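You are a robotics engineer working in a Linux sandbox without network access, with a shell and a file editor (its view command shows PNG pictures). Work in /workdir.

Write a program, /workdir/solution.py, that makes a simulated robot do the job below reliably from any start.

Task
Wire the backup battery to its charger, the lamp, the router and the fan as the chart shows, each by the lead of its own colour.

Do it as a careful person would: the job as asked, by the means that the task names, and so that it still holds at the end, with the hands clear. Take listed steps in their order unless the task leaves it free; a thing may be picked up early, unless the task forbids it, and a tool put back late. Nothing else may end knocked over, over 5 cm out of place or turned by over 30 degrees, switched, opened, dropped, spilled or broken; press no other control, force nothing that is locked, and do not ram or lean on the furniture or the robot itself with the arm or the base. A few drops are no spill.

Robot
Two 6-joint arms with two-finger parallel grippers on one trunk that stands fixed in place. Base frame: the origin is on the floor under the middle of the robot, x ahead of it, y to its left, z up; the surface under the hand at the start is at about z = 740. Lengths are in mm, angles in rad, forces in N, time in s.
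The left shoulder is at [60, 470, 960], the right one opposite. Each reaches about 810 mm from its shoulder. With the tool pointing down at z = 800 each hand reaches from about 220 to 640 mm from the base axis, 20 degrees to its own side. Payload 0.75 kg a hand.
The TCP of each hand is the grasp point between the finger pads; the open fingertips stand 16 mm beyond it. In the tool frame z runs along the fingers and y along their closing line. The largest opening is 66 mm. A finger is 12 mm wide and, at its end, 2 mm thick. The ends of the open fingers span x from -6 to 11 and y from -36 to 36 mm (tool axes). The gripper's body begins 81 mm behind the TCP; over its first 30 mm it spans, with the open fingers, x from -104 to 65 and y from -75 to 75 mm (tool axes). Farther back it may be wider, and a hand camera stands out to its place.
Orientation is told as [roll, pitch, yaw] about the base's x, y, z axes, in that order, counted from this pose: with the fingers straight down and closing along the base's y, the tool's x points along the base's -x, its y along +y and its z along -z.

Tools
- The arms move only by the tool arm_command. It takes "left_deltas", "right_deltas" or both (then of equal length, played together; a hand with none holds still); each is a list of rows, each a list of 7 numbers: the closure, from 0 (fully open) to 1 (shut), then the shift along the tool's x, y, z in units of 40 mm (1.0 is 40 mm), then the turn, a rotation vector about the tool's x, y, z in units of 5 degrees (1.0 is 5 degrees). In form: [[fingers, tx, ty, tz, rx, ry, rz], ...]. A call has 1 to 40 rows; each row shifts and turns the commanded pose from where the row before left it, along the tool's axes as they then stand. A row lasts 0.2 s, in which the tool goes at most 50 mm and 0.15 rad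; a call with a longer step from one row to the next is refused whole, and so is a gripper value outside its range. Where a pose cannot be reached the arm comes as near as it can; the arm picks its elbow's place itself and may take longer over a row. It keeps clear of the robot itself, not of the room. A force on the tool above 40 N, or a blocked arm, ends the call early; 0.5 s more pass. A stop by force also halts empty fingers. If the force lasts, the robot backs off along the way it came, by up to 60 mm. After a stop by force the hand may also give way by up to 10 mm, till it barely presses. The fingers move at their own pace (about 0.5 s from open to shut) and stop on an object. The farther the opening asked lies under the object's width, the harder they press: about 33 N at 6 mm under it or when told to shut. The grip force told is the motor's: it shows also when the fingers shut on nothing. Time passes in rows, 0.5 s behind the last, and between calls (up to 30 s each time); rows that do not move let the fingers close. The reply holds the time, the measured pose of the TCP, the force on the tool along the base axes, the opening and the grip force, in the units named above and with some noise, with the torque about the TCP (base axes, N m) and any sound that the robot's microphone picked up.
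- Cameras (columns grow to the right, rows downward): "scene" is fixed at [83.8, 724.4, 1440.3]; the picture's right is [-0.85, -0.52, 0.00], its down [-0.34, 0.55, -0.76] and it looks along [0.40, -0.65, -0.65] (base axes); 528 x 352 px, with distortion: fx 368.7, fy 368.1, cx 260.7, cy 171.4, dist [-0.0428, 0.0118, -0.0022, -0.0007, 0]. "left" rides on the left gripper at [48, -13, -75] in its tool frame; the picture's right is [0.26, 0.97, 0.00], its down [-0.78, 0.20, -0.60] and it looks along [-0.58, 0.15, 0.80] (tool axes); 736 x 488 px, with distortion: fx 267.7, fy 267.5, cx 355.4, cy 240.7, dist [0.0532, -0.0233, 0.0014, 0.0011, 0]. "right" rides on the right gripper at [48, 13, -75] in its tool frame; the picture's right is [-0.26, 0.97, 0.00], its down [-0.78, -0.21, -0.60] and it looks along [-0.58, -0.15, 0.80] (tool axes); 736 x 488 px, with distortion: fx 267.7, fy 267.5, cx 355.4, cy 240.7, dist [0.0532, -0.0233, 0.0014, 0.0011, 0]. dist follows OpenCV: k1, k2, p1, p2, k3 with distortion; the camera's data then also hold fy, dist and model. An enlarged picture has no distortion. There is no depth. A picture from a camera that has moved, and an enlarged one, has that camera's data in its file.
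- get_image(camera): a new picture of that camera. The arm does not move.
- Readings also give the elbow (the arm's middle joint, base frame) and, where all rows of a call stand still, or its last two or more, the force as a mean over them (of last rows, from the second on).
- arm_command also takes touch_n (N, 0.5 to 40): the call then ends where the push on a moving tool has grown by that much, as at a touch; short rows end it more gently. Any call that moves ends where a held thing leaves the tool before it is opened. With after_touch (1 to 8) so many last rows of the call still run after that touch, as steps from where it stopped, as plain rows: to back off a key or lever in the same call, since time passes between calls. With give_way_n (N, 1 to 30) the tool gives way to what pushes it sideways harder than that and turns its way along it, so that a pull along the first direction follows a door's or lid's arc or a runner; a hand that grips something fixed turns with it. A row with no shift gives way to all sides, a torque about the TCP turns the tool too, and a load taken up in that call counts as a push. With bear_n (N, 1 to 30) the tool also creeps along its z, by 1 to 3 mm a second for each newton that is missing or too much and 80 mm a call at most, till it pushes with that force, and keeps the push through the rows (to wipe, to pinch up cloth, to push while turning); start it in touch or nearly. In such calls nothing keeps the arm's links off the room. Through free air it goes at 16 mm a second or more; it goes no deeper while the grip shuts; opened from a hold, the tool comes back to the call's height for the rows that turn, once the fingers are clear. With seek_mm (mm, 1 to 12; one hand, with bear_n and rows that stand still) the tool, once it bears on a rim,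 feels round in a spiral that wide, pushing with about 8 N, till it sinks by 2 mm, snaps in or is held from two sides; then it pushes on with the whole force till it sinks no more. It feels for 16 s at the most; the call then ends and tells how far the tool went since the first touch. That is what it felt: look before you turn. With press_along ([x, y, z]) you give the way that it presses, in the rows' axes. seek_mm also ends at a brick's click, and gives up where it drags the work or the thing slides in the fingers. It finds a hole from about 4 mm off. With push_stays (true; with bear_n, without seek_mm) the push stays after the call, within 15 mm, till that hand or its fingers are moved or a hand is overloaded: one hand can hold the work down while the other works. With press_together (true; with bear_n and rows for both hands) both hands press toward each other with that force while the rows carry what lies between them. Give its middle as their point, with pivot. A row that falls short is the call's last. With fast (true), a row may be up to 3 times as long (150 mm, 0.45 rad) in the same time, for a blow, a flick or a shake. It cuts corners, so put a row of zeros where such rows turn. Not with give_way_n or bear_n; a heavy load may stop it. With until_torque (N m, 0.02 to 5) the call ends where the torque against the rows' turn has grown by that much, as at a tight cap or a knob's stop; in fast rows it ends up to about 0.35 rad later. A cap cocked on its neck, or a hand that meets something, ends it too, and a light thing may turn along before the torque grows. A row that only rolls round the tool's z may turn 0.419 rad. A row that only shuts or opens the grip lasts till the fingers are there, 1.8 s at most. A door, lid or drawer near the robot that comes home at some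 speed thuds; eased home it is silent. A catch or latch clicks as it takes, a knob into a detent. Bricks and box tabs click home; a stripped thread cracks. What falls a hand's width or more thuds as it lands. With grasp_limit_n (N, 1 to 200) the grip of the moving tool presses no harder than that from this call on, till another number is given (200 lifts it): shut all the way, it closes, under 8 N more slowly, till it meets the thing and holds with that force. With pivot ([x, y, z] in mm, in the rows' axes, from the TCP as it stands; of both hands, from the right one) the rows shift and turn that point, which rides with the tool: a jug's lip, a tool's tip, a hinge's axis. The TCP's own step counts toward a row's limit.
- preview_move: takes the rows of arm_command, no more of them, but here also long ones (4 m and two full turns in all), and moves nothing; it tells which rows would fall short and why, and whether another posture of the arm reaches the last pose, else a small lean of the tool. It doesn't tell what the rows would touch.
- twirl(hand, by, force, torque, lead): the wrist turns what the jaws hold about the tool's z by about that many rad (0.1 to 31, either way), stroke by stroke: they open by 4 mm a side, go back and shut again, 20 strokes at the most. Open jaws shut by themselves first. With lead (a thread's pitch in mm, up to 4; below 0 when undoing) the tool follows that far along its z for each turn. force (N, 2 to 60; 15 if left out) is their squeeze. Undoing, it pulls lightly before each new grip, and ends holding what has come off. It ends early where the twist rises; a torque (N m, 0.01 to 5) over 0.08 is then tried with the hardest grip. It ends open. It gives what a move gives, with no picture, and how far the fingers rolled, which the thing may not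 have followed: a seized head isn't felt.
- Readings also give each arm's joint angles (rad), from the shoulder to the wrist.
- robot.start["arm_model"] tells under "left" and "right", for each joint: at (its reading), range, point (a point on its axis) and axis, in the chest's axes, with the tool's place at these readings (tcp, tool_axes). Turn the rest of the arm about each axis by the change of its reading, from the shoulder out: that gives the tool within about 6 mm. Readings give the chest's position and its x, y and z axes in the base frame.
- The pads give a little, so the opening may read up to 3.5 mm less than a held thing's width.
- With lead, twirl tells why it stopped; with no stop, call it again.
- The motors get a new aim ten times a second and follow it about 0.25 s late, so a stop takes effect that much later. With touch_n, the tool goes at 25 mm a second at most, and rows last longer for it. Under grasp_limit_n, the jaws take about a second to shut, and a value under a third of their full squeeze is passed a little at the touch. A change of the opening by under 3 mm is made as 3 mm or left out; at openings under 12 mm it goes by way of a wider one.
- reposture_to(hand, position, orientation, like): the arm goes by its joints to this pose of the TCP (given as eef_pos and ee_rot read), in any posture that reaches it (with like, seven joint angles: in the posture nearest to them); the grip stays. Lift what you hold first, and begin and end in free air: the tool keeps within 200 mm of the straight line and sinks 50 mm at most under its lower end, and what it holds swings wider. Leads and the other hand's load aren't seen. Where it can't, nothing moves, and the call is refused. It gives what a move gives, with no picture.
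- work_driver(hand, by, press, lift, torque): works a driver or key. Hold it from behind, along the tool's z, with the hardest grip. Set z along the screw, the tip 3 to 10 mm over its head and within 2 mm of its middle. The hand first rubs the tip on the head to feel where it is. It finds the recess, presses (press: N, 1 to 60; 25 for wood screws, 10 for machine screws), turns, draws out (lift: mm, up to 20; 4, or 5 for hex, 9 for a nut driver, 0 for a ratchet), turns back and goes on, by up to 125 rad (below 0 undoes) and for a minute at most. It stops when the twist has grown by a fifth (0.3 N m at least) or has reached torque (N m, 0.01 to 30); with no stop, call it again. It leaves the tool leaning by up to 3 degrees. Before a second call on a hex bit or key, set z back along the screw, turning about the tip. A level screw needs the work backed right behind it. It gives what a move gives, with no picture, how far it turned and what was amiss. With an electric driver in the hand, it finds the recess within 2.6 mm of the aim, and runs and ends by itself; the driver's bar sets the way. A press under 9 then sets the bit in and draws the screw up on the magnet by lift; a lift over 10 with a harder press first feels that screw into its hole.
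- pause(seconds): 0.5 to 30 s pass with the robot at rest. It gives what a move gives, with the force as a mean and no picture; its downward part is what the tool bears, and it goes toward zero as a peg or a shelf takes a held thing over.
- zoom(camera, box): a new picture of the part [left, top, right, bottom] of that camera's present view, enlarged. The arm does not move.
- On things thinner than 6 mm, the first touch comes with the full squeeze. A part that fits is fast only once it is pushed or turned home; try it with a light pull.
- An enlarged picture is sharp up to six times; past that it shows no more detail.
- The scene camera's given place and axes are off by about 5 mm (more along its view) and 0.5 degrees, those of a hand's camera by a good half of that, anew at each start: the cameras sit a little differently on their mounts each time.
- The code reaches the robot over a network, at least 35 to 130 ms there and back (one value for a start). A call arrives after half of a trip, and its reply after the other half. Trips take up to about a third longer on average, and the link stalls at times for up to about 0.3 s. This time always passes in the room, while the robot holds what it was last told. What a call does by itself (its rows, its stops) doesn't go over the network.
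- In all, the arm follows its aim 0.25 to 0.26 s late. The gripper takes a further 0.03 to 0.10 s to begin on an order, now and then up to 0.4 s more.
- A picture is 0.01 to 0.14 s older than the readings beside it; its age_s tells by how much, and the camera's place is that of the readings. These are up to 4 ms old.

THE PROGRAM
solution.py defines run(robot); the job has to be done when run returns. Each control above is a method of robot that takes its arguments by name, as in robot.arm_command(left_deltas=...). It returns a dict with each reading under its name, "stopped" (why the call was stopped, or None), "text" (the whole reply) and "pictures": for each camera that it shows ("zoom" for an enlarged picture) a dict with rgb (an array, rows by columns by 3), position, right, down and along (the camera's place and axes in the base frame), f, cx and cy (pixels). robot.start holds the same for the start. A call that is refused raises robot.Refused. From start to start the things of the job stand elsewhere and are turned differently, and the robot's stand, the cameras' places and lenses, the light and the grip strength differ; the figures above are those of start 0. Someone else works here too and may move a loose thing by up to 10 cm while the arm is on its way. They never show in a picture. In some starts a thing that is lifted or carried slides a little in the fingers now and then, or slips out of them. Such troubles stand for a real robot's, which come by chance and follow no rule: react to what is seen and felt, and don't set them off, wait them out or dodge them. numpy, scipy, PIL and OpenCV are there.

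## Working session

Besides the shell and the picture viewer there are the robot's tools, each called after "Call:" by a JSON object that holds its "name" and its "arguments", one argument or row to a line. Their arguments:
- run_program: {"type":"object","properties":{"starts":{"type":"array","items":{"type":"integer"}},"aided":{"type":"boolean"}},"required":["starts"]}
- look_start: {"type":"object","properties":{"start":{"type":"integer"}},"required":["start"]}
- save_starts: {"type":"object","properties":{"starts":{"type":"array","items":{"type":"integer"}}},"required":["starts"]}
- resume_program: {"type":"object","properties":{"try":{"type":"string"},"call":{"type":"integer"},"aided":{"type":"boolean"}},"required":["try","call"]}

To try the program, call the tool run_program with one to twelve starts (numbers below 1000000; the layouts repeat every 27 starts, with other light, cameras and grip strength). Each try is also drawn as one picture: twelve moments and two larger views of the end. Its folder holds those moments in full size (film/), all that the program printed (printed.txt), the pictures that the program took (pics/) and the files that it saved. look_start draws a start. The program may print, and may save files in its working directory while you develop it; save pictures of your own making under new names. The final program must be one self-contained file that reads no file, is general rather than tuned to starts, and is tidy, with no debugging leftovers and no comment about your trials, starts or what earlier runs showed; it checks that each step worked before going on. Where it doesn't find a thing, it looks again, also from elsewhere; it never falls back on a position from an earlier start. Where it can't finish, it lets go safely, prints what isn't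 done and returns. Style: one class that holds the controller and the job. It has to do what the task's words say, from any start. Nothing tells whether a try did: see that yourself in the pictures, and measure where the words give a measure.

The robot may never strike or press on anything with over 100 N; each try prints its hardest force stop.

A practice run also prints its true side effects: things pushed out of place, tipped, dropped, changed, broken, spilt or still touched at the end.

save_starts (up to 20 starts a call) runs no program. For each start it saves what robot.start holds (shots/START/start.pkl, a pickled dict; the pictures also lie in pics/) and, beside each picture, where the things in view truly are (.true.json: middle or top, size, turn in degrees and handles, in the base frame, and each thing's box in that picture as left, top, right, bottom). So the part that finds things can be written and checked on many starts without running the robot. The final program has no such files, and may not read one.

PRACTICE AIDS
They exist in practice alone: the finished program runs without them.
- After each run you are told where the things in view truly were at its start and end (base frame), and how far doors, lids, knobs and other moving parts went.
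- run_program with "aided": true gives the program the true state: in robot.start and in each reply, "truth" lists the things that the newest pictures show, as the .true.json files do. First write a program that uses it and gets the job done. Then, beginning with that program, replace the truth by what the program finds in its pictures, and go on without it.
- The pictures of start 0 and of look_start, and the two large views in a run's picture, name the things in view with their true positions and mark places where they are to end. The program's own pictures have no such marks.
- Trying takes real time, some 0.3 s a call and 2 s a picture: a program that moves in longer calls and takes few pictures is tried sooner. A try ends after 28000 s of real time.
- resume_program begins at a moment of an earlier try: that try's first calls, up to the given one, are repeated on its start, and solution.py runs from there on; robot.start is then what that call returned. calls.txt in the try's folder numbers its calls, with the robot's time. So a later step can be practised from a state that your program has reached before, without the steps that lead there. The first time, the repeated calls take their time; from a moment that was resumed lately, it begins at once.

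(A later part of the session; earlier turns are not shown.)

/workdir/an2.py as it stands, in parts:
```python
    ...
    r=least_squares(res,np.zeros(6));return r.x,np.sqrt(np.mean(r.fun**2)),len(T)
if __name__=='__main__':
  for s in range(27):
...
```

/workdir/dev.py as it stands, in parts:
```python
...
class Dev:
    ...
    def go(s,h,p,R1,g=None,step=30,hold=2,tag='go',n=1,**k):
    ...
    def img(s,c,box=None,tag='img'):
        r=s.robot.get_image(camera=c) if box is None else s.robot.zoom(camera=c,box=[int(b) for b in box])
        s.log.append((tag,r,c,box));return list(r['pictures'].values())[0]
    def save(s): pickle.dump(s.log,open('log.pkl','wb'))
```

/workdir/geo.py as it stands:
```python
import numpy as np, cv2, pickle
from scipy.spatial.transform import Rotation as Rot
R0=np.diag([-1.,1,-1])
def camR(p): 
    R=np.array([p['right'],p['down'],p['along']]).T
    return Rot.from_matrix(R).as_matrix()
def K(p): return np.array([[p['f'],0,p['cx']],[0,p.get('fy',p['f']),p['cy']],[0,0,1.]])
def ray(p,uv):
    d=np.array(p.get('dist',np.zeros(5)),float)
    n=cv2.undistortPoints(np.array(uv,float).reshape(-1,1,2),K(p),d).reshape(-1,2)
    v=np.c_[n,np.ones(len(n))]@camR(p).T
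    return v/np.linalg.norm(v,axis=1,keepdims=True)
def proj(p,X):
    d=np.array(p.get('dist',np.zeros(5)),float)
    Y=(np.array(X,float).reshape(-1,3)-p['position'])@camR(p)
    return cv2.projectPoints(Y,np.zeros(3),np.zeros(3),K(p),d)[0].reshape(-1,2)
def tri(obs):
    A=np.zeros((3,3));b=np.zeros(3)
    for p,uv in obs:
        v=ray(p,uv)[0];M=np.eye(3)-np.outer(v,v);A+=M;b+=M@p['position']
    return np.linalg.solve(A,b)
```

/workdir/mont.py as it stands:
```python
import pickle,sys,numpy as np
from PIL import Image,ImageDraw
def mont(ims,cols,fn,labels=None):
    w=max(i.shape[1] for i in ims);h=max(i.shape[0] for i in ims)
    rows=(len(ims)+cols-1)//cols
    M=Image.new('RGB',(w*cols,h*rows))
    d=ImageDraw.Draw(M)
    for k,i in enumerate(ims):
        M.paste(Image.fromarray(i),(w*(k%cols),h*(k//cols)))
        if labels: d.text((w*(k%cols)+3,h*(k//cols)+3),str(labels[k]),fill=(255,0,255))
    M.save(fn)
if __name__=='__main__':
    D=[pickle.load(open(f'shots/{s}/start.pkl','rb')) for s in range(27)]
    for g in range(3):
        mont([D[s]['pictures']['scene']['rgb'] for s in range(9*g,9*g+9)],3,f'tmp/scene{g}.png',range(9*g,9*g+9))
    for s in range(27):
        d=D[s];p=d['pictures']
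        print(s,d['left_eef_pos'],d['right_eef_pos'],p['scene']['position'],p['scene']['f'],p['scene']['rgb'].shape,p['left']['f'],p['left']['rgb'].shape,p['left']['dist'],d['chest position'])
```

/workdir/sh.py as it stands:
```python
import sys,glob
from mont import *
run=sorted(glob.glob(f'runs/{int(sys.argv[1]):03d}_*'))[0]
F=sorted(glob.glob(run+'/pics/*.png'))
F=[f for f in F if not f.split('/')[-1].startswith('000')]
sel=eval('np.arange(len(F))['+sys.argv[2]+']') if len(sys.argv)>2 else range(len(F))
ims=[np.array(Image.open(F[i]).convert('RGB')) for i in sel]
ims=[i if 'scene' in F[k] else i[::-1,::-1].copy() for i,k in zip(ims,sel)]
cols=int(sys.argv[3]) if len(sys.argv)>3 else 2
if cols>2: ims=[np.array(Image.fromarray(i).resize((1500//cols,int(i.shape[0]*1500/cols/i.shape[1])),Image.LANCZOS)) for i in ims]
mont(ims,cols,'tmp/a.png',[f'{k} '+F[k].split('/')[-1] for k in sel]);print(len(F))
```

View /workdir/tmp/a.png

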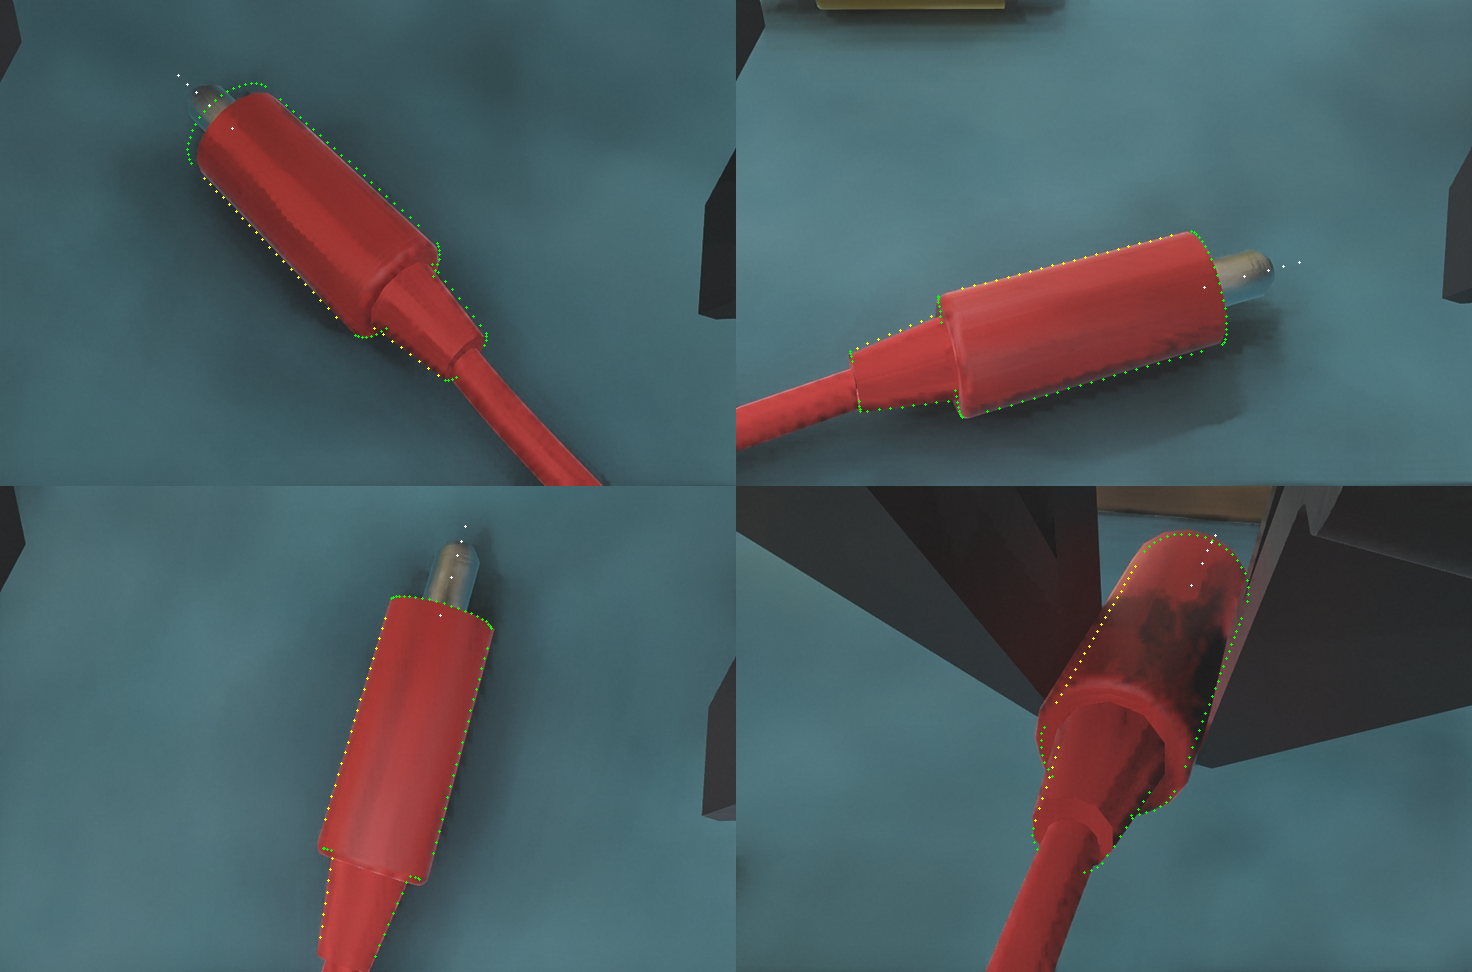

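```bash
cd /workdir; cat > v1.py <<'E'
from dev import *
from scipy.ndimage import map_coordinates,gaussian_filter1d
def unit(v): return v/np.linalg.norm(v,axis=-1,keepdims=True)
def pj(p,X): return X[...,:2]/X[...,2:]*p['f']+[p['cx'],p['cy']]
def axis(a,b): return np.array([np.cos(a)*np.cos(b),np.sin(a)*np.cos(b),np.sin(b)])
def contour(F,A,dims):
    rb,Lb,r1,r2,Lt,ch=dims
    sc=-(F@A);e1=-F-sc*A;rho=np.linalg.norm(e1);e1/=rho;e2=np.cross(A,e1)
    p0=np.arccos(min(1,rb/rho));p1=np.arccos(np.clip((r1+(r1-r2)*(sc+Lb)/Lt)/rho,-1,1))
    S=[]
    for sg in(1,-1):
        for t in np.linspace(.04,.96,20):S.append((-t*(Lb-ch),rb,sg*p0,0,sg))
        for t in np.linspace(.1,.92,8):S.append((-Lb-t*Lt,r1+(r2-r1)*t,sg*p1,1,sg))
        for t in np.linspace(.05,.9,10):S.append((0,rb,sg*(t*p0 if sc<0 else np.pi-t*(np.pi-p0)),2,sg))
        for t in np.linspace(.15,1.1,8):S.append((-Lb+ch*.3,rb-ch*.3,sg*(p0+t*(1 if sc<-Lb else -1)),3,sg))
        for t in np.linspace(.15,.8,4):S.append((-Lb-Lt,r2,sg*(p1+t*(1 if sc<-Lb-Lt else -1)),4,sg))
    s,r,ph,kind,side=np.array(S).T
    rad=np.cos(ph)[:,None]*e1+np.sin(ph)[:,None]*e2
    P=F+s[:,None]*A+r[:,None]*rad
    T=np.where(kind[:,None]>=2,np.cross(A,rad),A+(kind==1)[:,None]*rad*(r1-r2)/Lt)
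    inner=F-A*np.where((kind==1)|(kind==4),Lb+Lt/2,Lb/2)[:,None]
    ring=np.cos(np.arange(24)*np.pi/12)[:,None]*e1+np.sin(np.arange(24)*np.pi/12)[:,None]*e2
    parts=[np.r_[F+ring*rb,F-(Lb-ch)*A+ring*rb],np.r_[F-Lb*A+ring*r1,F-(Lb+Lt)*A+ring*r2],np.r_[F-(Lb+Lt)*A+ring*2.2,F-(Lb+Lt+15)*A+ring*2.5]]
    return P,T,inner,kind,side,parts
def measure(p,feat,F,A,dims,w):
    P,T,inner,kind,side,parts=contour(F,A,dims);u=pj(p,P);t=unit(pj(p,P+1e-2*T)-u);n=np.c_[t[:,1],-t[:,0]]
    n*=np.sign(((u-pj(p,inner))*n).sum(1))[:,None]
    hulls=[cv2.convexHull(pj(p,x).astype(np.float32)) for x in parts]
    vis=np.array([all(cv2.pointPolygonTest(h,tuple(x),False)<0 for h in hulls) for x in u+5*n])
    s=np.arange(-w-3,w+3.1,.5);Q=u[:,None]+n[:,None]*s[:,None]
    pr=sum(map_coordinates(feat,[Q[...,1]+k*t[:,1:],Q[...,0]+k*t[:,:1]],order=1,mode='nearest') for k in(-1,0,1))/3
    D=-gaussian_filter1d(pr,2,axis=1,order=1)*2;D[:,:6]=0;D[:,-6:]=0;k=D.argmax(1)
    return u+n*s[k][:,None],n,D.max(1)*vis,kind,side
E
cat > an5.py <<'E'
from v1 import *
L=pickle.load(open('runs/006_start0/log.pkl','rb'))+pickle.load(open('runs/007_start0/log.pkl','rb'))
Z=[e[1]['pictures']['zoom'] for e in L if 'zoom' in e[1]['pictures']];Z=Z[:5]
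G=[((232,128),(400,290)),((470,288),(215,355)),((440,128),(372,375)),((455,100),(378,262)),((462,150),(412,250))]
def rays(p,u): return np.array([(735-u[0]-p['cx'])/p['f'],(485-u[1]-p['cy'])/p['f'],1])
X=[];feat=[p['rgb'][...,0].astype(float)-p['rgb'][...,1] for p in Z]
for k,(p,g) in enumerate(zip(Z,G)):
    R=camR(p);a,b=rays(p,g[0]),rays(p,g[1]);up=R.T@[0,0,1]
    a=a/-(a@up);b=b/-(b@up);s=30/np.linalg.norm(a-b);A=R@unit(a-b);X+=[*(a*s),np.arctan2(A[1],A[0]),0]
X=np.array(X+[30,4.5,3.2,10,.8])
def unpack(X,k): x=X[5*k:5*k+5];return x[:3],camR(Z[k]).T@axis(*x[3:]),[6.5,*X[-5:]]
for w in[25,25,20,15,15,10,9,8,6,4,3,3,3,3]:
    M=[measure(p,feat[k],*unpack(X,k),w) for k,p in enumerate(Z)]
    def res(X):
        o=[]
        for k,p in enumerate(Z):
            P=contour(*unpack(X,k))[0];m,n,d,kind,side=M[k]
            ok=(d>4)&(m[:,1]>3)&(m[:,1]<483)
            if k>2: ok&=~((kind==0)&(side==1))
            o+=list(((pj(p,P)-m)*n).sum(1)*ok)
        return np.array(o)
    r=res(X);J=np.array([(res(X+e*1e-4)-r)/1e-4 for e in np.eye(len(X))]).T
    W=1/(1+(r/max(.7,w/3))**2);pr=np.r_[np.tile([.1,.1,.1,10,10],5),[1 if w<16 else 30]*5]
    X-=np.linalg.solve(J.T@(J*W[:,None])+np.diag(pr**2),J.T@(W*r))
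print(X[:-5].reshape(-1,5)*[1,1,1,57.3,57.3],X[-5:],np.median(np.abs(r[r!=0])))
from mont import mont
ims=[]
for k,p in enumerate(Z):
    im=p['rgb'].copy();P=contour(*unpack(X,k))[0]
    for u,d in zip(pj(p,P),M[k][2]): cv2.circle(im,tuple(np.round(u).astype(int)),1,(0,255,0) if d>4 else (255,255,0),-1)
    F,A,_=unpack(X,k);print('world',p['position']+camR(p)@F)
    for s in(0,5,8,10,12): cv2.circle(im,tuple(np.round(pj(p,F+s*A)).astype(int)),1,(255,255,255),-1)
    ims.append(im[::-1,::-1].copy())
mont(ims[:4],2,'tmp/a.png')
E
python3 an5.py
```

```text
[[ 14.561 -22.388 137.842  -2.588  -0.228]
 [-12.069 -40.569 127.441  -3.564  -1.144]
 [-10.267 -18.467 130.621  -3.202   1.301]
 [ -2.002 -10.201 112.352  -4.049  -3.584]
 [ -2.017 -10.239 112.458  -4.038  -3.594]] [30.367  4.52   3.004 10.149  0.748] 0.5000000000000073
world [408.909 147.411 750.909]
world [397.976 137.628 743.959]
world [403.023 138.904 751.561]
world [402.397 149.19  789.856]
world [402.479 149.181 789.779]
```

View /workdir/tmp/a.png

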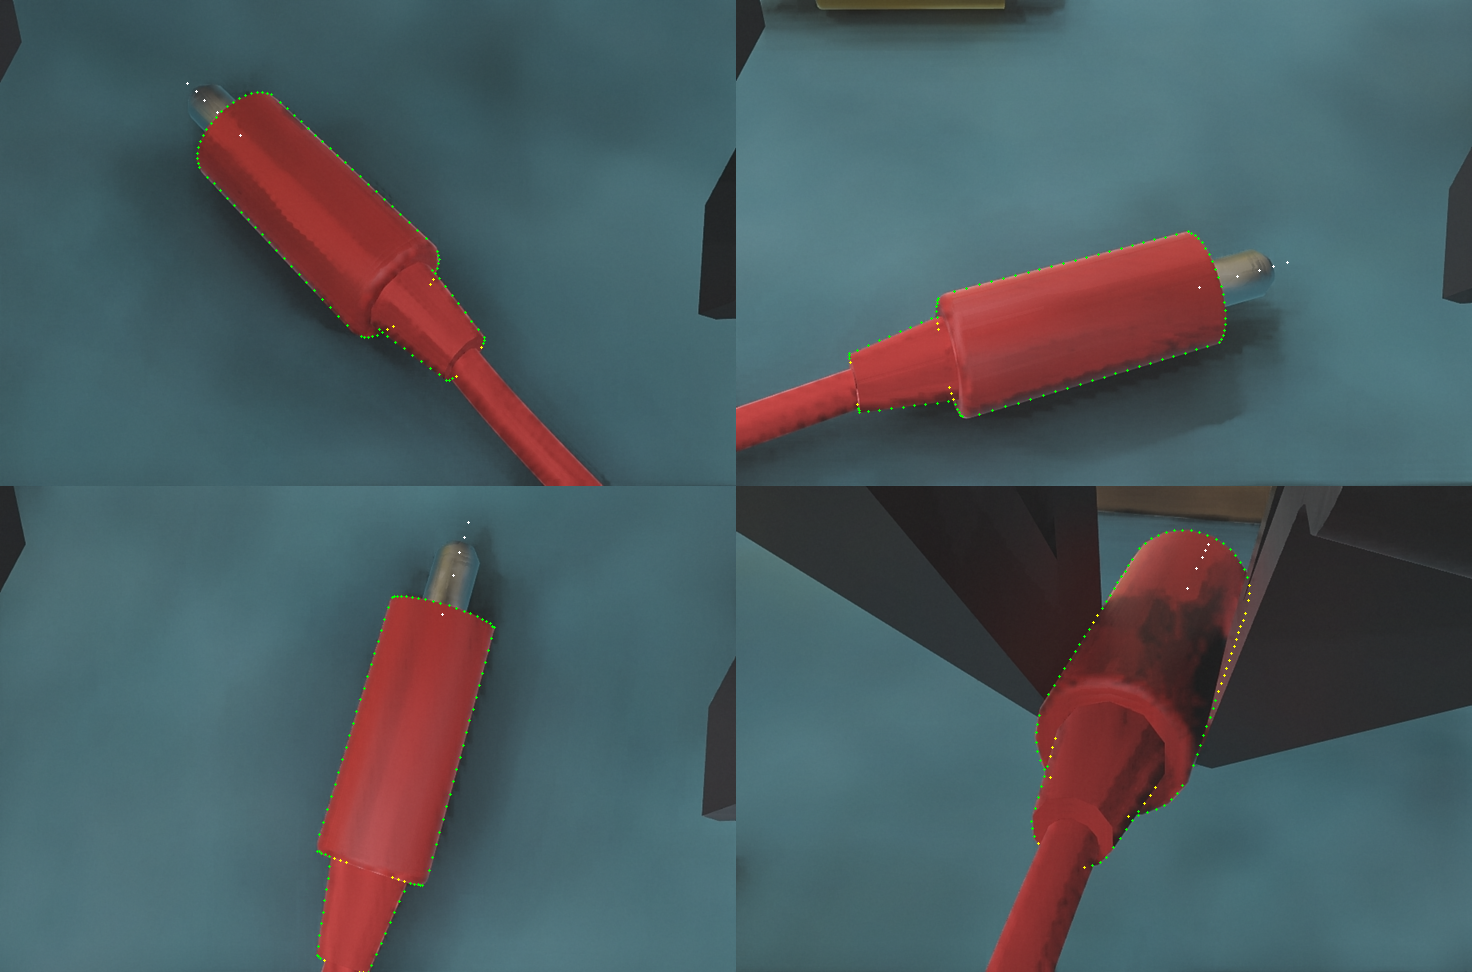

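```bash
cd /workdir; cat > solution.py <<'E'
import sys; sys.path.insert(0,'/workdir')
from dev import *
def run(robot):
    d=Dev(robot);d.log.append(('start',robot.start))
    for h,s in(('left',1),('right',-1)):
        d.go(h,[340,s*300,980],[0,-0.3,0])
    for h,s in(('left',1),('right',-1)):
        for p,r in [([380,250,880],[0,-.8,0]),([400,110,860],[0,-.85,0]),([400,110,800],[0,-.5,0]),([420,200,800],[-.25,-.5,0]),([420,300,800],[0,-.5,0.15]),([420,400,800],[.25,-.5,0]),([400,330,900],[0,-.9,-.3]),([380,250,900],[0,-.15,0])]:
            d.go(h,np.array(p)*[1,s,1],np.array(r)*[s,1,s])
            d.img(h)
            if r[1]<-.7: d.img(h,[170,60,540,305])
            elif r[1]<-.4: d.img(h,[250,200,480,352])
        d.go(h,[340,s*300,980],[0,-0.3,0])
    d.save()
E
```

```text
(no output)
```

Call:
{"name": "run_program", "arguments": {
  "starts": [0,9,17,22]
}}

```text
start 0: the program ran to its end; ended at 43 s after 50 calls; force stops 0; side effects: none; picture: runs/008_start0/film.png
truly, at the start (base frame, mm): red lead middle [292.0, 312.0, 742.0]; red plug middle [421.0, 456.0, 746.0], turned -95.0 degrees; red plug middle [393.0, 147.0, 746.0], turned -95.0 degrees; yellow lead middle [353.0, 338.0, 743.0]; yellow plug middle [464.0, 399.0, 746.0], turned -110.0 degrees; yellow plug middle [398.0, 220.0, 746.0], turned -110.0 degrees; white lead middle [362.0, -144.0, 743.0]; white plug middle [417.0, -257.0, 746.0], turned -105.0 degrees; white plug middle [467.0, -74.0, 746.0], turned -105.0 degrees; blue lead middle [345.0, -153.0, 742.0]; blue plug middle [492.0, -279.0, 746.0], turned -77.0 degrees; blue plug middle [425.0, 23.0, 746.0], turned -78.0 degrees
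truly, at the end (base frame, mm): red lead middle [292.0, 312.0, 742.0]; red plug middle [421.0, 456.0, 746.0], turned -95.0 degrees; red plug middle [393.0, 147.0, 746.0], turned -95.0 degrees; yellow lead middle [353.0, 338.0, 743.0]; yellow plug middle [464.0, 399.0, 746.0], turned -110.0 degrees; yellow plug middle [398.0, 220.0, 746.0], turned -110.0 degrees; white lead middle [362.0, -144.0, 743.0]; white plug middle [417.0, -257.0, 746.0], turned -105.0 degrees; white plug middle [467.0, -74.0, 746.0], turned -105.0 degrees; blue lead middle [345.0, -153.0, 742.0]; blue plug middle [492.0, -279.0, 746.0], turned -77.0 degrees; blue plug middle [425.0, 23.0, 746.0], turned -78.0 degrees

start 9: the program ran to its end; ended at 42 s after 50 calls; force stops 0; side effects: none; picture: runs/008_start9/film.png
truly, at the start (base frame, mm): red lead middle [351.0, -1.0, 742.0]; red plug middle [457.0, 162.0, 746.0], turned -80.0 degrees; red plug middle [481.0, -144.0, 746.0], turned -91.0 degrees; yellow lead middle [358.0, 49.0, 743.0]; yellow plug middle [451.0, 126.0, 746.0], turned -102.0 degrees; yellow plug middle [429.0, -57.0, 746.0], turned -100.0 degrees; white lead middle [387.0, -294.0, 743.0]; white plug middle [445.0, -406.0, 746.0], turned -104.0 degrees; white plug middle [490.0, -221.0, 746.0], turned -104.0 degrees; blue lead middle [330.0, -359.0, 742.0]; blue plug middle [473.0, -490.0, 746.0], turned -79.0 degrees; blue plug middle [415.0, -185.0, 746.0], turned -79.0 degrees
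truly, at the end (base frame, mm): red lead middle [351.0, -1.0, 742.0]; red plug middle [457.0, 162.0, 746.0], turned -80.0 degrees; red plug middle [481.0, -144.0, 746.0], turned -91.0 degrees; yellow lead middle [358.0, 49.0, 743.0]; yellow plug middle [451.0, 126.0, 746.0], turned -102.0 degrees; yellow plug middle [429.0, -57.0, 746.0], turned -100.0 degrees; white lead middle [387.0, -294.0, 743.0]; white plug middle [445.0, -406.0, 746.0], turned -104.0 degrees; white plug middle [490.0, -221.0, 746.0], turned -104.0 degrees; blue lead middle [330.0, -359.0, 742.0]; blue plug middle [473.0, -490.0, 746.0], turned -79.0 degrees; blue plug middle [415.0, -185.0, 746.0], turned -79.0 degrees

start 17: the program ran to its end; ended at 45 s after 50 calls; force stops 0; side effects: none; picture: runs/008_start17/film.png
truly, at the start (base frame, mm): red lead middle [349.0, 321.0, 742.0]; red plug middle [479.0, 464.0, 746.0], turned -96.0 degrees; red plug middle [447.0, 155.0, 746.0], turned -96.0 degrees; yellow lead middle [363.0, 324.0, 743.0]; yellow plug middle [456.0, 410.0, 746.0], turned -96.0 degrees; yellow plug middle [435.0, 221.0, 746.0], turned -96.0 degrees; white lead middle [380.0, -144.0, 743.0]; white plug middle [486.0, -212.0, 746.0], turned -74.0 degrees; white plug middle [433.0, -30.0, 746.0], turned -74.0 degrees; blue lead middle [299.0, -79.0, 742.0]; blue plug middle [387.0, -251.0, 746.0], turned -100.0 degrees; blue plug middle [439.0, 54.0, 746.0], turned -100.0 degrees
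truly, at the end (base frame, mm): red lead middle [349.0, 321.0, 742.0]; red plug middle [479.0, 464.0, 746.0], turned -96.0 degrees; red plug middle [447.0, 155.0, 746.0], turned -96.0 degrees; yellow lead middle [363.0, 324.0, 743.0]; yellow plug middle [456.0, 410.0, 746.0], turned -96.0 degrees; yellow plug middle [435.0, 221.0, 746.0], turned -96.0 degrees; white lead middle [380.0, -144.0, 743.0]; white plug middle [486.0, -212.0, 746.0], turned -74.0 degrees; white plug middle [433.0, -30.0, 746.0], turned -74.0 degrees; blue lead middle [299.0, -79.0, 742.0]; blue plug middle [387.0, -251.0, 746.0], turned -100.0 degrees; blue plug middle [439.0, 54.0, 746.0], turned -100.0 degrees

start 22: the program ran to its end; ended at 42 s after 50 calls; force stops 0; side effects: none; picture: runs/008_start22/film.png
truly, at the start (base frame, mm): red lead middle [306.0, 292.0, 742.0]; red plug middle [437.0, 435.0, 746.0], turned -95.0 degrees; red plug middle [407.0, 127.0, 746.0], turned -95.0 degrees; yellow lead middle [307.0, 284.0, 743.0]; yellow plug middle [410.0, 356.0, 746.0], turned -105.0 degrees; yellow plug middle [362.0, 172.0, 746.0], turned -104.0 degrees; white lead middle [343.0, -154.0, 743.0]; white plug middle [380.0, -274.0, 746.0], turned -114.0 degrees; white plug middle [458.0, -101.0, 746.0], turned -114.0 degrees; blue lead middle [291.0, -173.0, 742.0]; blue plug middle [418.0, -318.0, 746.0], turned -85.0 degrees; blue plug middle [393.0, -9.0, 746.0], turned -85.0 degrees
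truly, at the end (base frame, mm): red lead middle [306.0, 292.0, 742.0]; red plug middle [437.0, 435.0, 746.0], turned -95.0 degrees; red plug middle [407.0, 127.0, 746.0], turned -95.0 degrees; yellow lead middle [307.0, 284.0, 743.0]; yellow plug middle [410.0, 356.0, 746.0], turned -105.0 degrees; yellow plug middle [362.0, 172.0, 746.0], turned -104.0 degrees; white lead middle [343.0, -154.0, 743.0]; white plug middle [380.0, -274.0, 746.0], turned -114.0 degrees; white plug middle [458.0, -101.0, 746.0], turned -114.0 degrees; blue lead middle [291.0, -173.0, 742.0]; blue plug middle [418.0, -318.0, 746.0], turned -85.0 degrees; blue plug middle [393.0, -9.0, 746.0], turned -85.0 degrees
```

```bash
cd /workdir; ls runs; python3 sh.py 9 0:15 3
```

```text
002_start1
004_start0
005_start0
006_start0
007_start0
008_start0
008_start17
008_start22
008_start9Traceback (most recent call last):
  File "/workdir/sh.py", line 3, in <module>
    run=sorted(glob.glob(f'runs/{int(sys.argv[1]):03d}_*'))[0]
        ~~~~~~~~~~~~~~~~~~~~~~~~~~~~~~~~~~~~~~~~~~~~~~~~~~~^^^
IndexError: list index out of range
```

View /workdir/tmp/a.png

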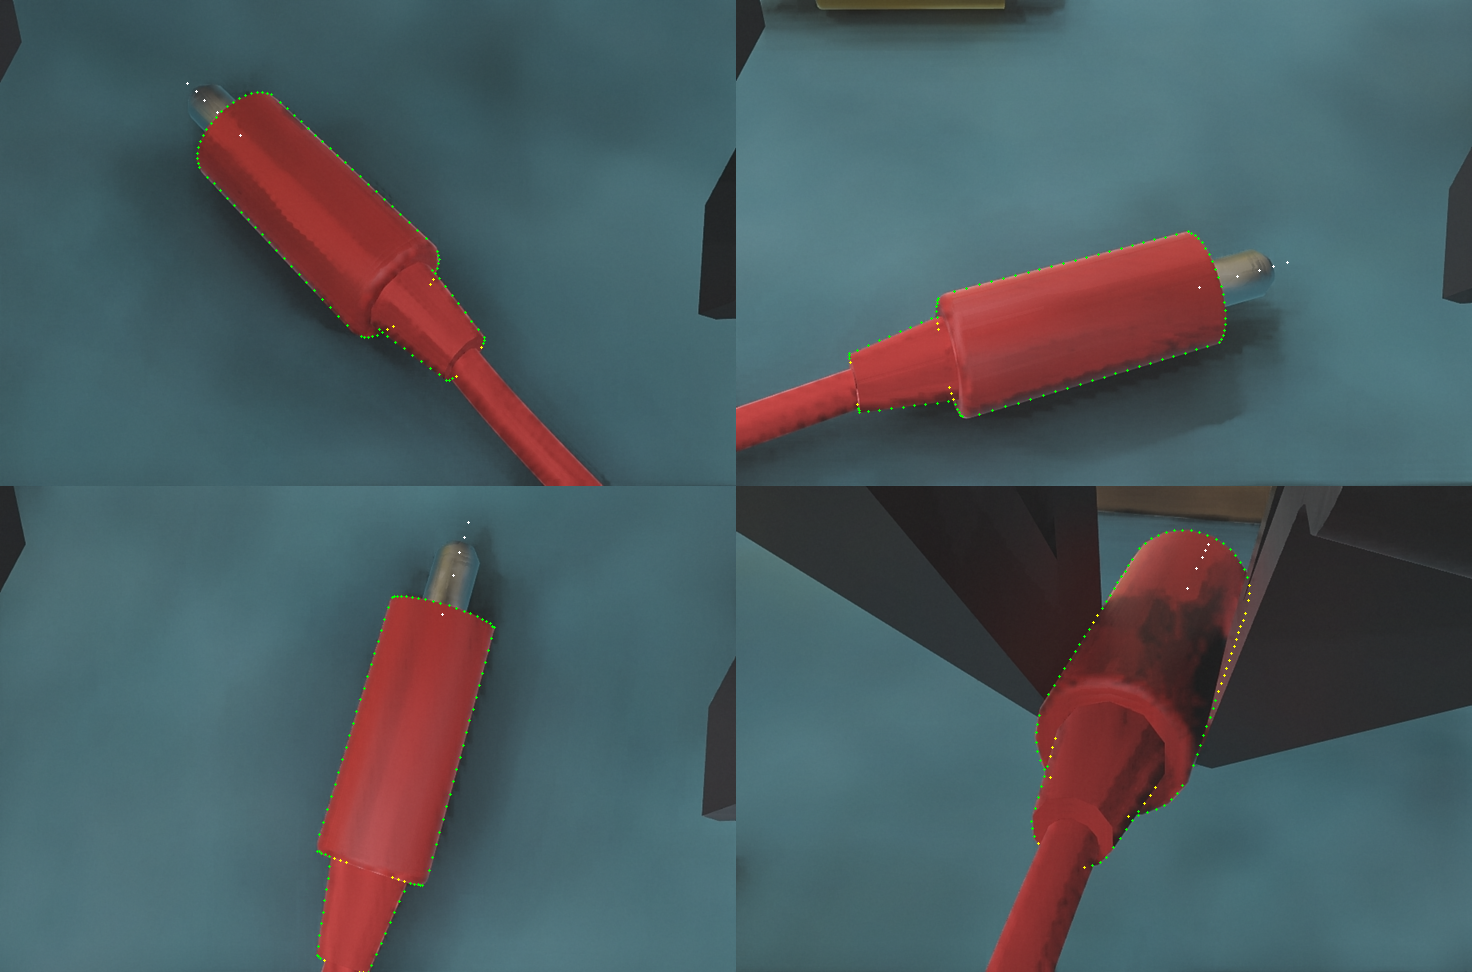

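```bash
cd /workdir; sed -i "s|^run=.*|run=sorted(glob.glob('runs/'+(sys.argv[1] if '_' in sys.argv[1] else '%03d_*'%int(sys.argv[1]))))[0]|" sh.py
cat > r1.py <<'E'
import numpy as np, cv2, pickle
from types import SimpleNamespace as NS
from scipy.ndimage import gaussian_filter1d
from scipy.spatial.transform import Rotation as Rot
RING,HOLE=9.0,3.3
def unit(v): return v/np.linalg.norm(v,axis=-1,keepdims=True)
def mkview(p):
    rgb=p['rgb'];K=np.array([[p['f'],0,p['cx']],[0,p.get('fy',p['f']),p['cy']],[0,0,1.]]);N=K.copy();N[1,1]=p['f']
    if 'dist' in p:
        rgb=cv2.remap(rgb,*cv2.initUndistortRectifyMap(K,np.array(p['dist'],float),None,N,rgb.shape[1::-1],cv2.CV_32FC1),cv2.INTER_CUBIC)
    return NS(rgb=rgb.astype(np.float32),f=p['f'],c=np.array([p['cx'],p['cy']]),p=np.array(p['position'],float),R=Rot.from_matrix(np.array([p['right'],p['down'],p['along']]).T).as_matrix())
def project(v,X):
    Y=(X-v.p)@v.R;return Y[...,:2]/np.maximum(Y[...,2:],1e-3)*v.f+v.c
def sight(v,u):
    u=np.asarray(u,float);return unit(np.concatenate([(u-v.c)/v.f,np.ones(u.shape[:-1]+(1,))],-1)@v.R.T)
def sample(img,u):
    f=u.reshape(-1,u.shape[-2],2).astype(np.float32)
    return cv2.remap(img,f,None,cv2.INTER_LINEAR,borderMode=cv2.BORDER_REPLICATE).reshape(u.shape[:-1]+img.shape[2:])
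def heading(a,b=0.): return np.array([np.cos(a)*np.cos(b),np.sin(a)*np.cos(b),np.sin(b)])
def spokes(n,k):
    e=unit(np.cross([0,0,1],n));a=np.arange(k)*2*np.pi/k
    return np.cos(a)[:,None]*e+np.sin(a)[:,None]*np.cross(n,e)
def blobs(v):
    g=cv2.GaussianBlur(v.rgb.min(2),(0,0),.7);out=[]
    a=np.arange(16)*np.pi/8;circ=np.c_[np.cos(a),np.sin(a)]
    for t in range(24,170,12):
        n,lab,st,cen=cv2.connectedComponentsWithStats((g<t).astype(np.uint8))
        for i in np.flatnonzero((st[:,4]>=10)&(st[:,4]<9000)&(st[:,4]>.45*st[:,2]*st[:,3])&(st[:,2:4].max(1)<3*st[:,2:4].min(1))):
            x,y,w,h,area=st[i];P=np.argwhere(lab[y:y+h,x:x+w]==i)[:,::-1];C=np.cov(P.T)+np.eye(2)/12
            if abs(area/(4*np.pi*np.sqrt(np.linalg.det(C)))-1)>.08: continue
            L=2*np.linalg.cholesky(C)
            z=sample(g,cen[i]+np.array([.4,1.7,2.1])[:,None,None]*(circ@L.T))
            sc=np.percentile(z[1:],10)-z[0].mean()-2*z[1:].std()
            if sc>15: out.append((sc,cen[i],L))
    out.sort(key=lambda o:-o[0]);keep=[]
    for o in out:
        if all(np.linalg.norm(o[1]-k[1])>4 for k in keep): keep.append(o)
    return keep
def fit_ring(v,C,yaw,tilt=0.,turn=.1,widths=(1.5,1.,.6,.4,.4),hole=None):
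    x0=np.r_[C,yaw,tilt];x=x0.copy();K=72
    rad=np.repeat([RING,hole or HOLE],K)[:,None]
    def pts(x,dr=0): return x[:3]+np.tile(spokes(heading(*x[3:]),K),(2,1))*(rad+dr)
    for w in widths:
        u=project(v,pts(x));out=project(v,pts(x,.1))-u;scale=np.linalg.norm(out,axis=1).mean()*10
        t=np.concatenate([np.roll(a,1,0)-np.roll(a,-1,0) for a in(u[:K],u[K:])]);n=unit(t[:,::-1]*[1,-1]);n*=np.sign((n*out).sum(1))[:,None]
        m=int(max(w*scale,1.5)*3)+9;s=np.arange(-m,m+1)/3
        pr=sample(v.rgb,u[:,None]+n[:,None]*s[:,None]);D=gaussian_filter1d(pr,3,axis=1,order=1)*3
        way=unit(np.median(pr[:K,-4:].mean(1)-pr[:K,:4].mean(1),axis=0)+1e-6)
        D=np.r_[D[:K]@way,D[K:].sum(2)/3**.5][:,8:-8];k=D[:,1:-1].argmax(1)+1;i=np.arange(2*K)
        a,b,c=D[i,k-1],D[i,k],D[i,k+1];off=s[8:-8][k]+np.clip((a-c)/np.minimum(2*(a-2*b+c),-1e-6),-1,1)/3
        ok=(b>2)&(u>2).all(1)&(u<np.array(v.rgb.shape[1::-1])-3).all(1)
        J=np.array([((project(v,pts(x+e*1e-4))-u)*n).sum(1)/1e-4 for e in np.eye(5)]).T
        dx=np.zeros(5);P=np.diag([.02,.02,.02,1/turn,1/turn])**2*4
        for _ in range(4):
            r=off-J@dx;W=ok/(1+(r/max(.4,w*scale/4))**2)*np.repeat([1,.2],K)
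            dx=np.linalg.solve(J.T@(J*W[:,None])+P,J.T@(W*off)-P@((x-x0)*[0,0,0,1,1]))
        x+=dx
    good=ok&(np.abs(r)<max(.6,.12*scale))
    return NS(C=x[:3],yaw=x[3],tilt=x[4],outer=good[:K].mean(),inner=good[K:].mean(),holeoff=np.median(r[K:])/scale,px=scale*RING,
              face=np.median(sample(v.rgb,project(v,pts(x,3))[:K]),axis=0))
def find_rings(v):
    out=[]
    for sc,u,L in blobs(v):
        d=sight(v,u);n=heading(0)
        if d@n<.35 or d[2]>0.1: continue
        e=project(v,v.p+d*200+spokes(n,16)*HOLE);size=np.sqrt(np.sqrt(np.linalg.det(2*np.cov(e.T,bias=True)))/np.linalg.det(L))
        best=None
        for k in(.8,1,1.2):
            r=fit_ring(v,v.p+d*200*size*k,0,turn=.15,widths=(2,1.5,1,.6,.4,.4))
            if best is None or r.outer>best.outer:best=r
        if best.outer>.7 and abs(best.C[2]-772)<60 and best.px>6: out.append(best)
    return out
if __name__=='__main__':
    from mont import mont
    import time
    np.set_printoptions(precision=1,suppress=True,linewidth=200)
    L=pickle.load(open('runs/008_start9/log.pkl','rb'));ims=[]
    for e in L:
        if e[0]=='img' and e[2]=='right':
            v=mkview(list(e[1]['pictures'].values())[0]);t=time.time();R=find_rings(v);im=v.rgb.astype(np.uint8)
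            print(len(ims),'%.1fs'%(time.time()-t),' | '.join('%s %.0f %.0f %.2f %.2f'%(r.C,np.degrees(r.yaw),np.degrees(r.tilt),r.outer,r.holeoff) for r in sorted(R,key=lambda r:r.C[1])))
            for r in R: cv2.polylines(im,[project(v,r.C+spokes(heading(r.yaw,r.tilt),20)*RING*1.3).astype(np.int32)],True,(0,255,0),2)
            ims.append(cv2.resize(im[::-1,::-1],(490,325),interpolation=cv2.INTER_AREA))
    mont(ims,3,'tmp/a.png',range(len(ims)))
E
python3 r1.py
```

```text
0 0.2s [ 502.6 -478.1  769.3] -5 -1 1.00 -0.18 | [ 521.1 -346.1  770.1] -4 -1 1.00 0.03 | [ 536.5 -214.5  772.5] -4 -1 1.00 -0.11 | [ 541.7 -163.5  773.9] -4 -1 1.00 -0.13 | [ 548.7 -112.   774.4] -5 -1 1.00 -0.11 | [557.4 -58.8 774.1] -6 -2 1.00 -0.09 | [571.2  71.1 777.4] -6 -2 1.00 -0.08
1 0.2s [ 520.9 -345.6  770.5] -5 -2 1.00 0.03 | [ 536.  -214.3  773.1] -5 -1 1.00 -0.07 | [ 542.2 -163.2  774. ] -6 -1 1.00 -0.12 | [ 548.1 -112.1  775. ] -6 -1 1.00 -0.12
2 0.2s [ 515.4 -341.6  767.6] -4 -2 1.00 -0.09 | [ 529.7 -211.4  769.6] -4 -2 1.00 0.00 | [ 535.6 -160.9  770.3] -3 -1 1.00 -0.03 | [ 542.7 -110.3  770.4] -3 -1 1.00 -0.04 | [552.1 -58.5 769.5] -4 -1 1.00 -0.01 | [564.6  71.5 772.5] -5 -2 1.00 -0.11
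3 0.2s [ 531.1 -211.8  769.2] -5 -2 1.00 -0.04 | [ 536.8 -160.9  769.9] -5 -2 1.00 -0.03 | [ 542.9 -110.1  770.6] -5 -1 1.00 -0.05 | [550.6 -58.6 770.5] -6 -2 1.00 -0.04
4 0.1s [ 529.9 -210.   772. ] -3 -2 1.00 -0.04 | [ 536.1 -159.5  772.7] -3 -1 1.00 -0.07 | [ 542.7 -108.8  773.5] -2 -1 1.00 -0.04 | [551.3 -57.2 773.5] -3 -1 1.00 -0.04
5 0.2s [ 531.8 -210.7  771.7] -6 -2 1.00 -0.11 | [ 537.5 -159.6  772.7] -6 -2 1.00 -0.09 | [ 543.4 -108.5  773.6] -5 -1 1.00 -0.10 | [550.5 -57.1 774.1] -6 -2 1.00 -0.11
6 0.1s [ 538.9 -212.8  776.9] -2 -1 1.00 -0.12 | [ 546.1 -161.4  777.8] -3 -1 1.00 -0.09
7 0.2s [ 538.9 -212.6  777.3] -6 -1 1.00 -0.10 | [ 545.3 -161.4  778.4] -6 -1 1.00 -0.11
8 0.1s [ 523.9 -343.6  776.5] -3 -2 1.00 0.06
9 0.1s [ 524.4 -343.5  776.6] -5 -2 1.00 -0.04
10 0.1s [ 509.9 -479.3  776.8] -4 -1 1.00 -0.06
11 0.1s [ 511.1 -479.8  776.7] -6 -1 1.00 -0.10
12 0.2s [ 510.8 -480.2  772.3] -5 -2 1.00 0.04 | [ 529.8 -346.   774.1] -4 -1 1.00 0.09 | [ 545.7 -213.5  777.5] -5 -1 1.00 -0.16 | [ 553.3 -160.9  778.2] -5 -1 1.00 -0.18 | [ 560.3 -108.2  779.2] -5 -1 1.00 -0.24 | [566.6 -55.7 780.5] -5 -1 1.00 -0.05
13 0.2s [ 529.6 -345.9  774.5] -6 -2 1.00 -0.02 | [ 544.  -214.3  778.8] -6 -1 1.00 -0.18 | [ 549.4 -163.7  780.5] -6 -1 1.00 -0.16 | [ 556.1 -112.1  781.6] -6 -1 1.00 -0.15
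14 0.1s [ 519.5 -334.3  776.2] -4 -0 0.92 -0.16 | [ 534.  -202.5  779.9] -4 -1 1.00 -0.08
```

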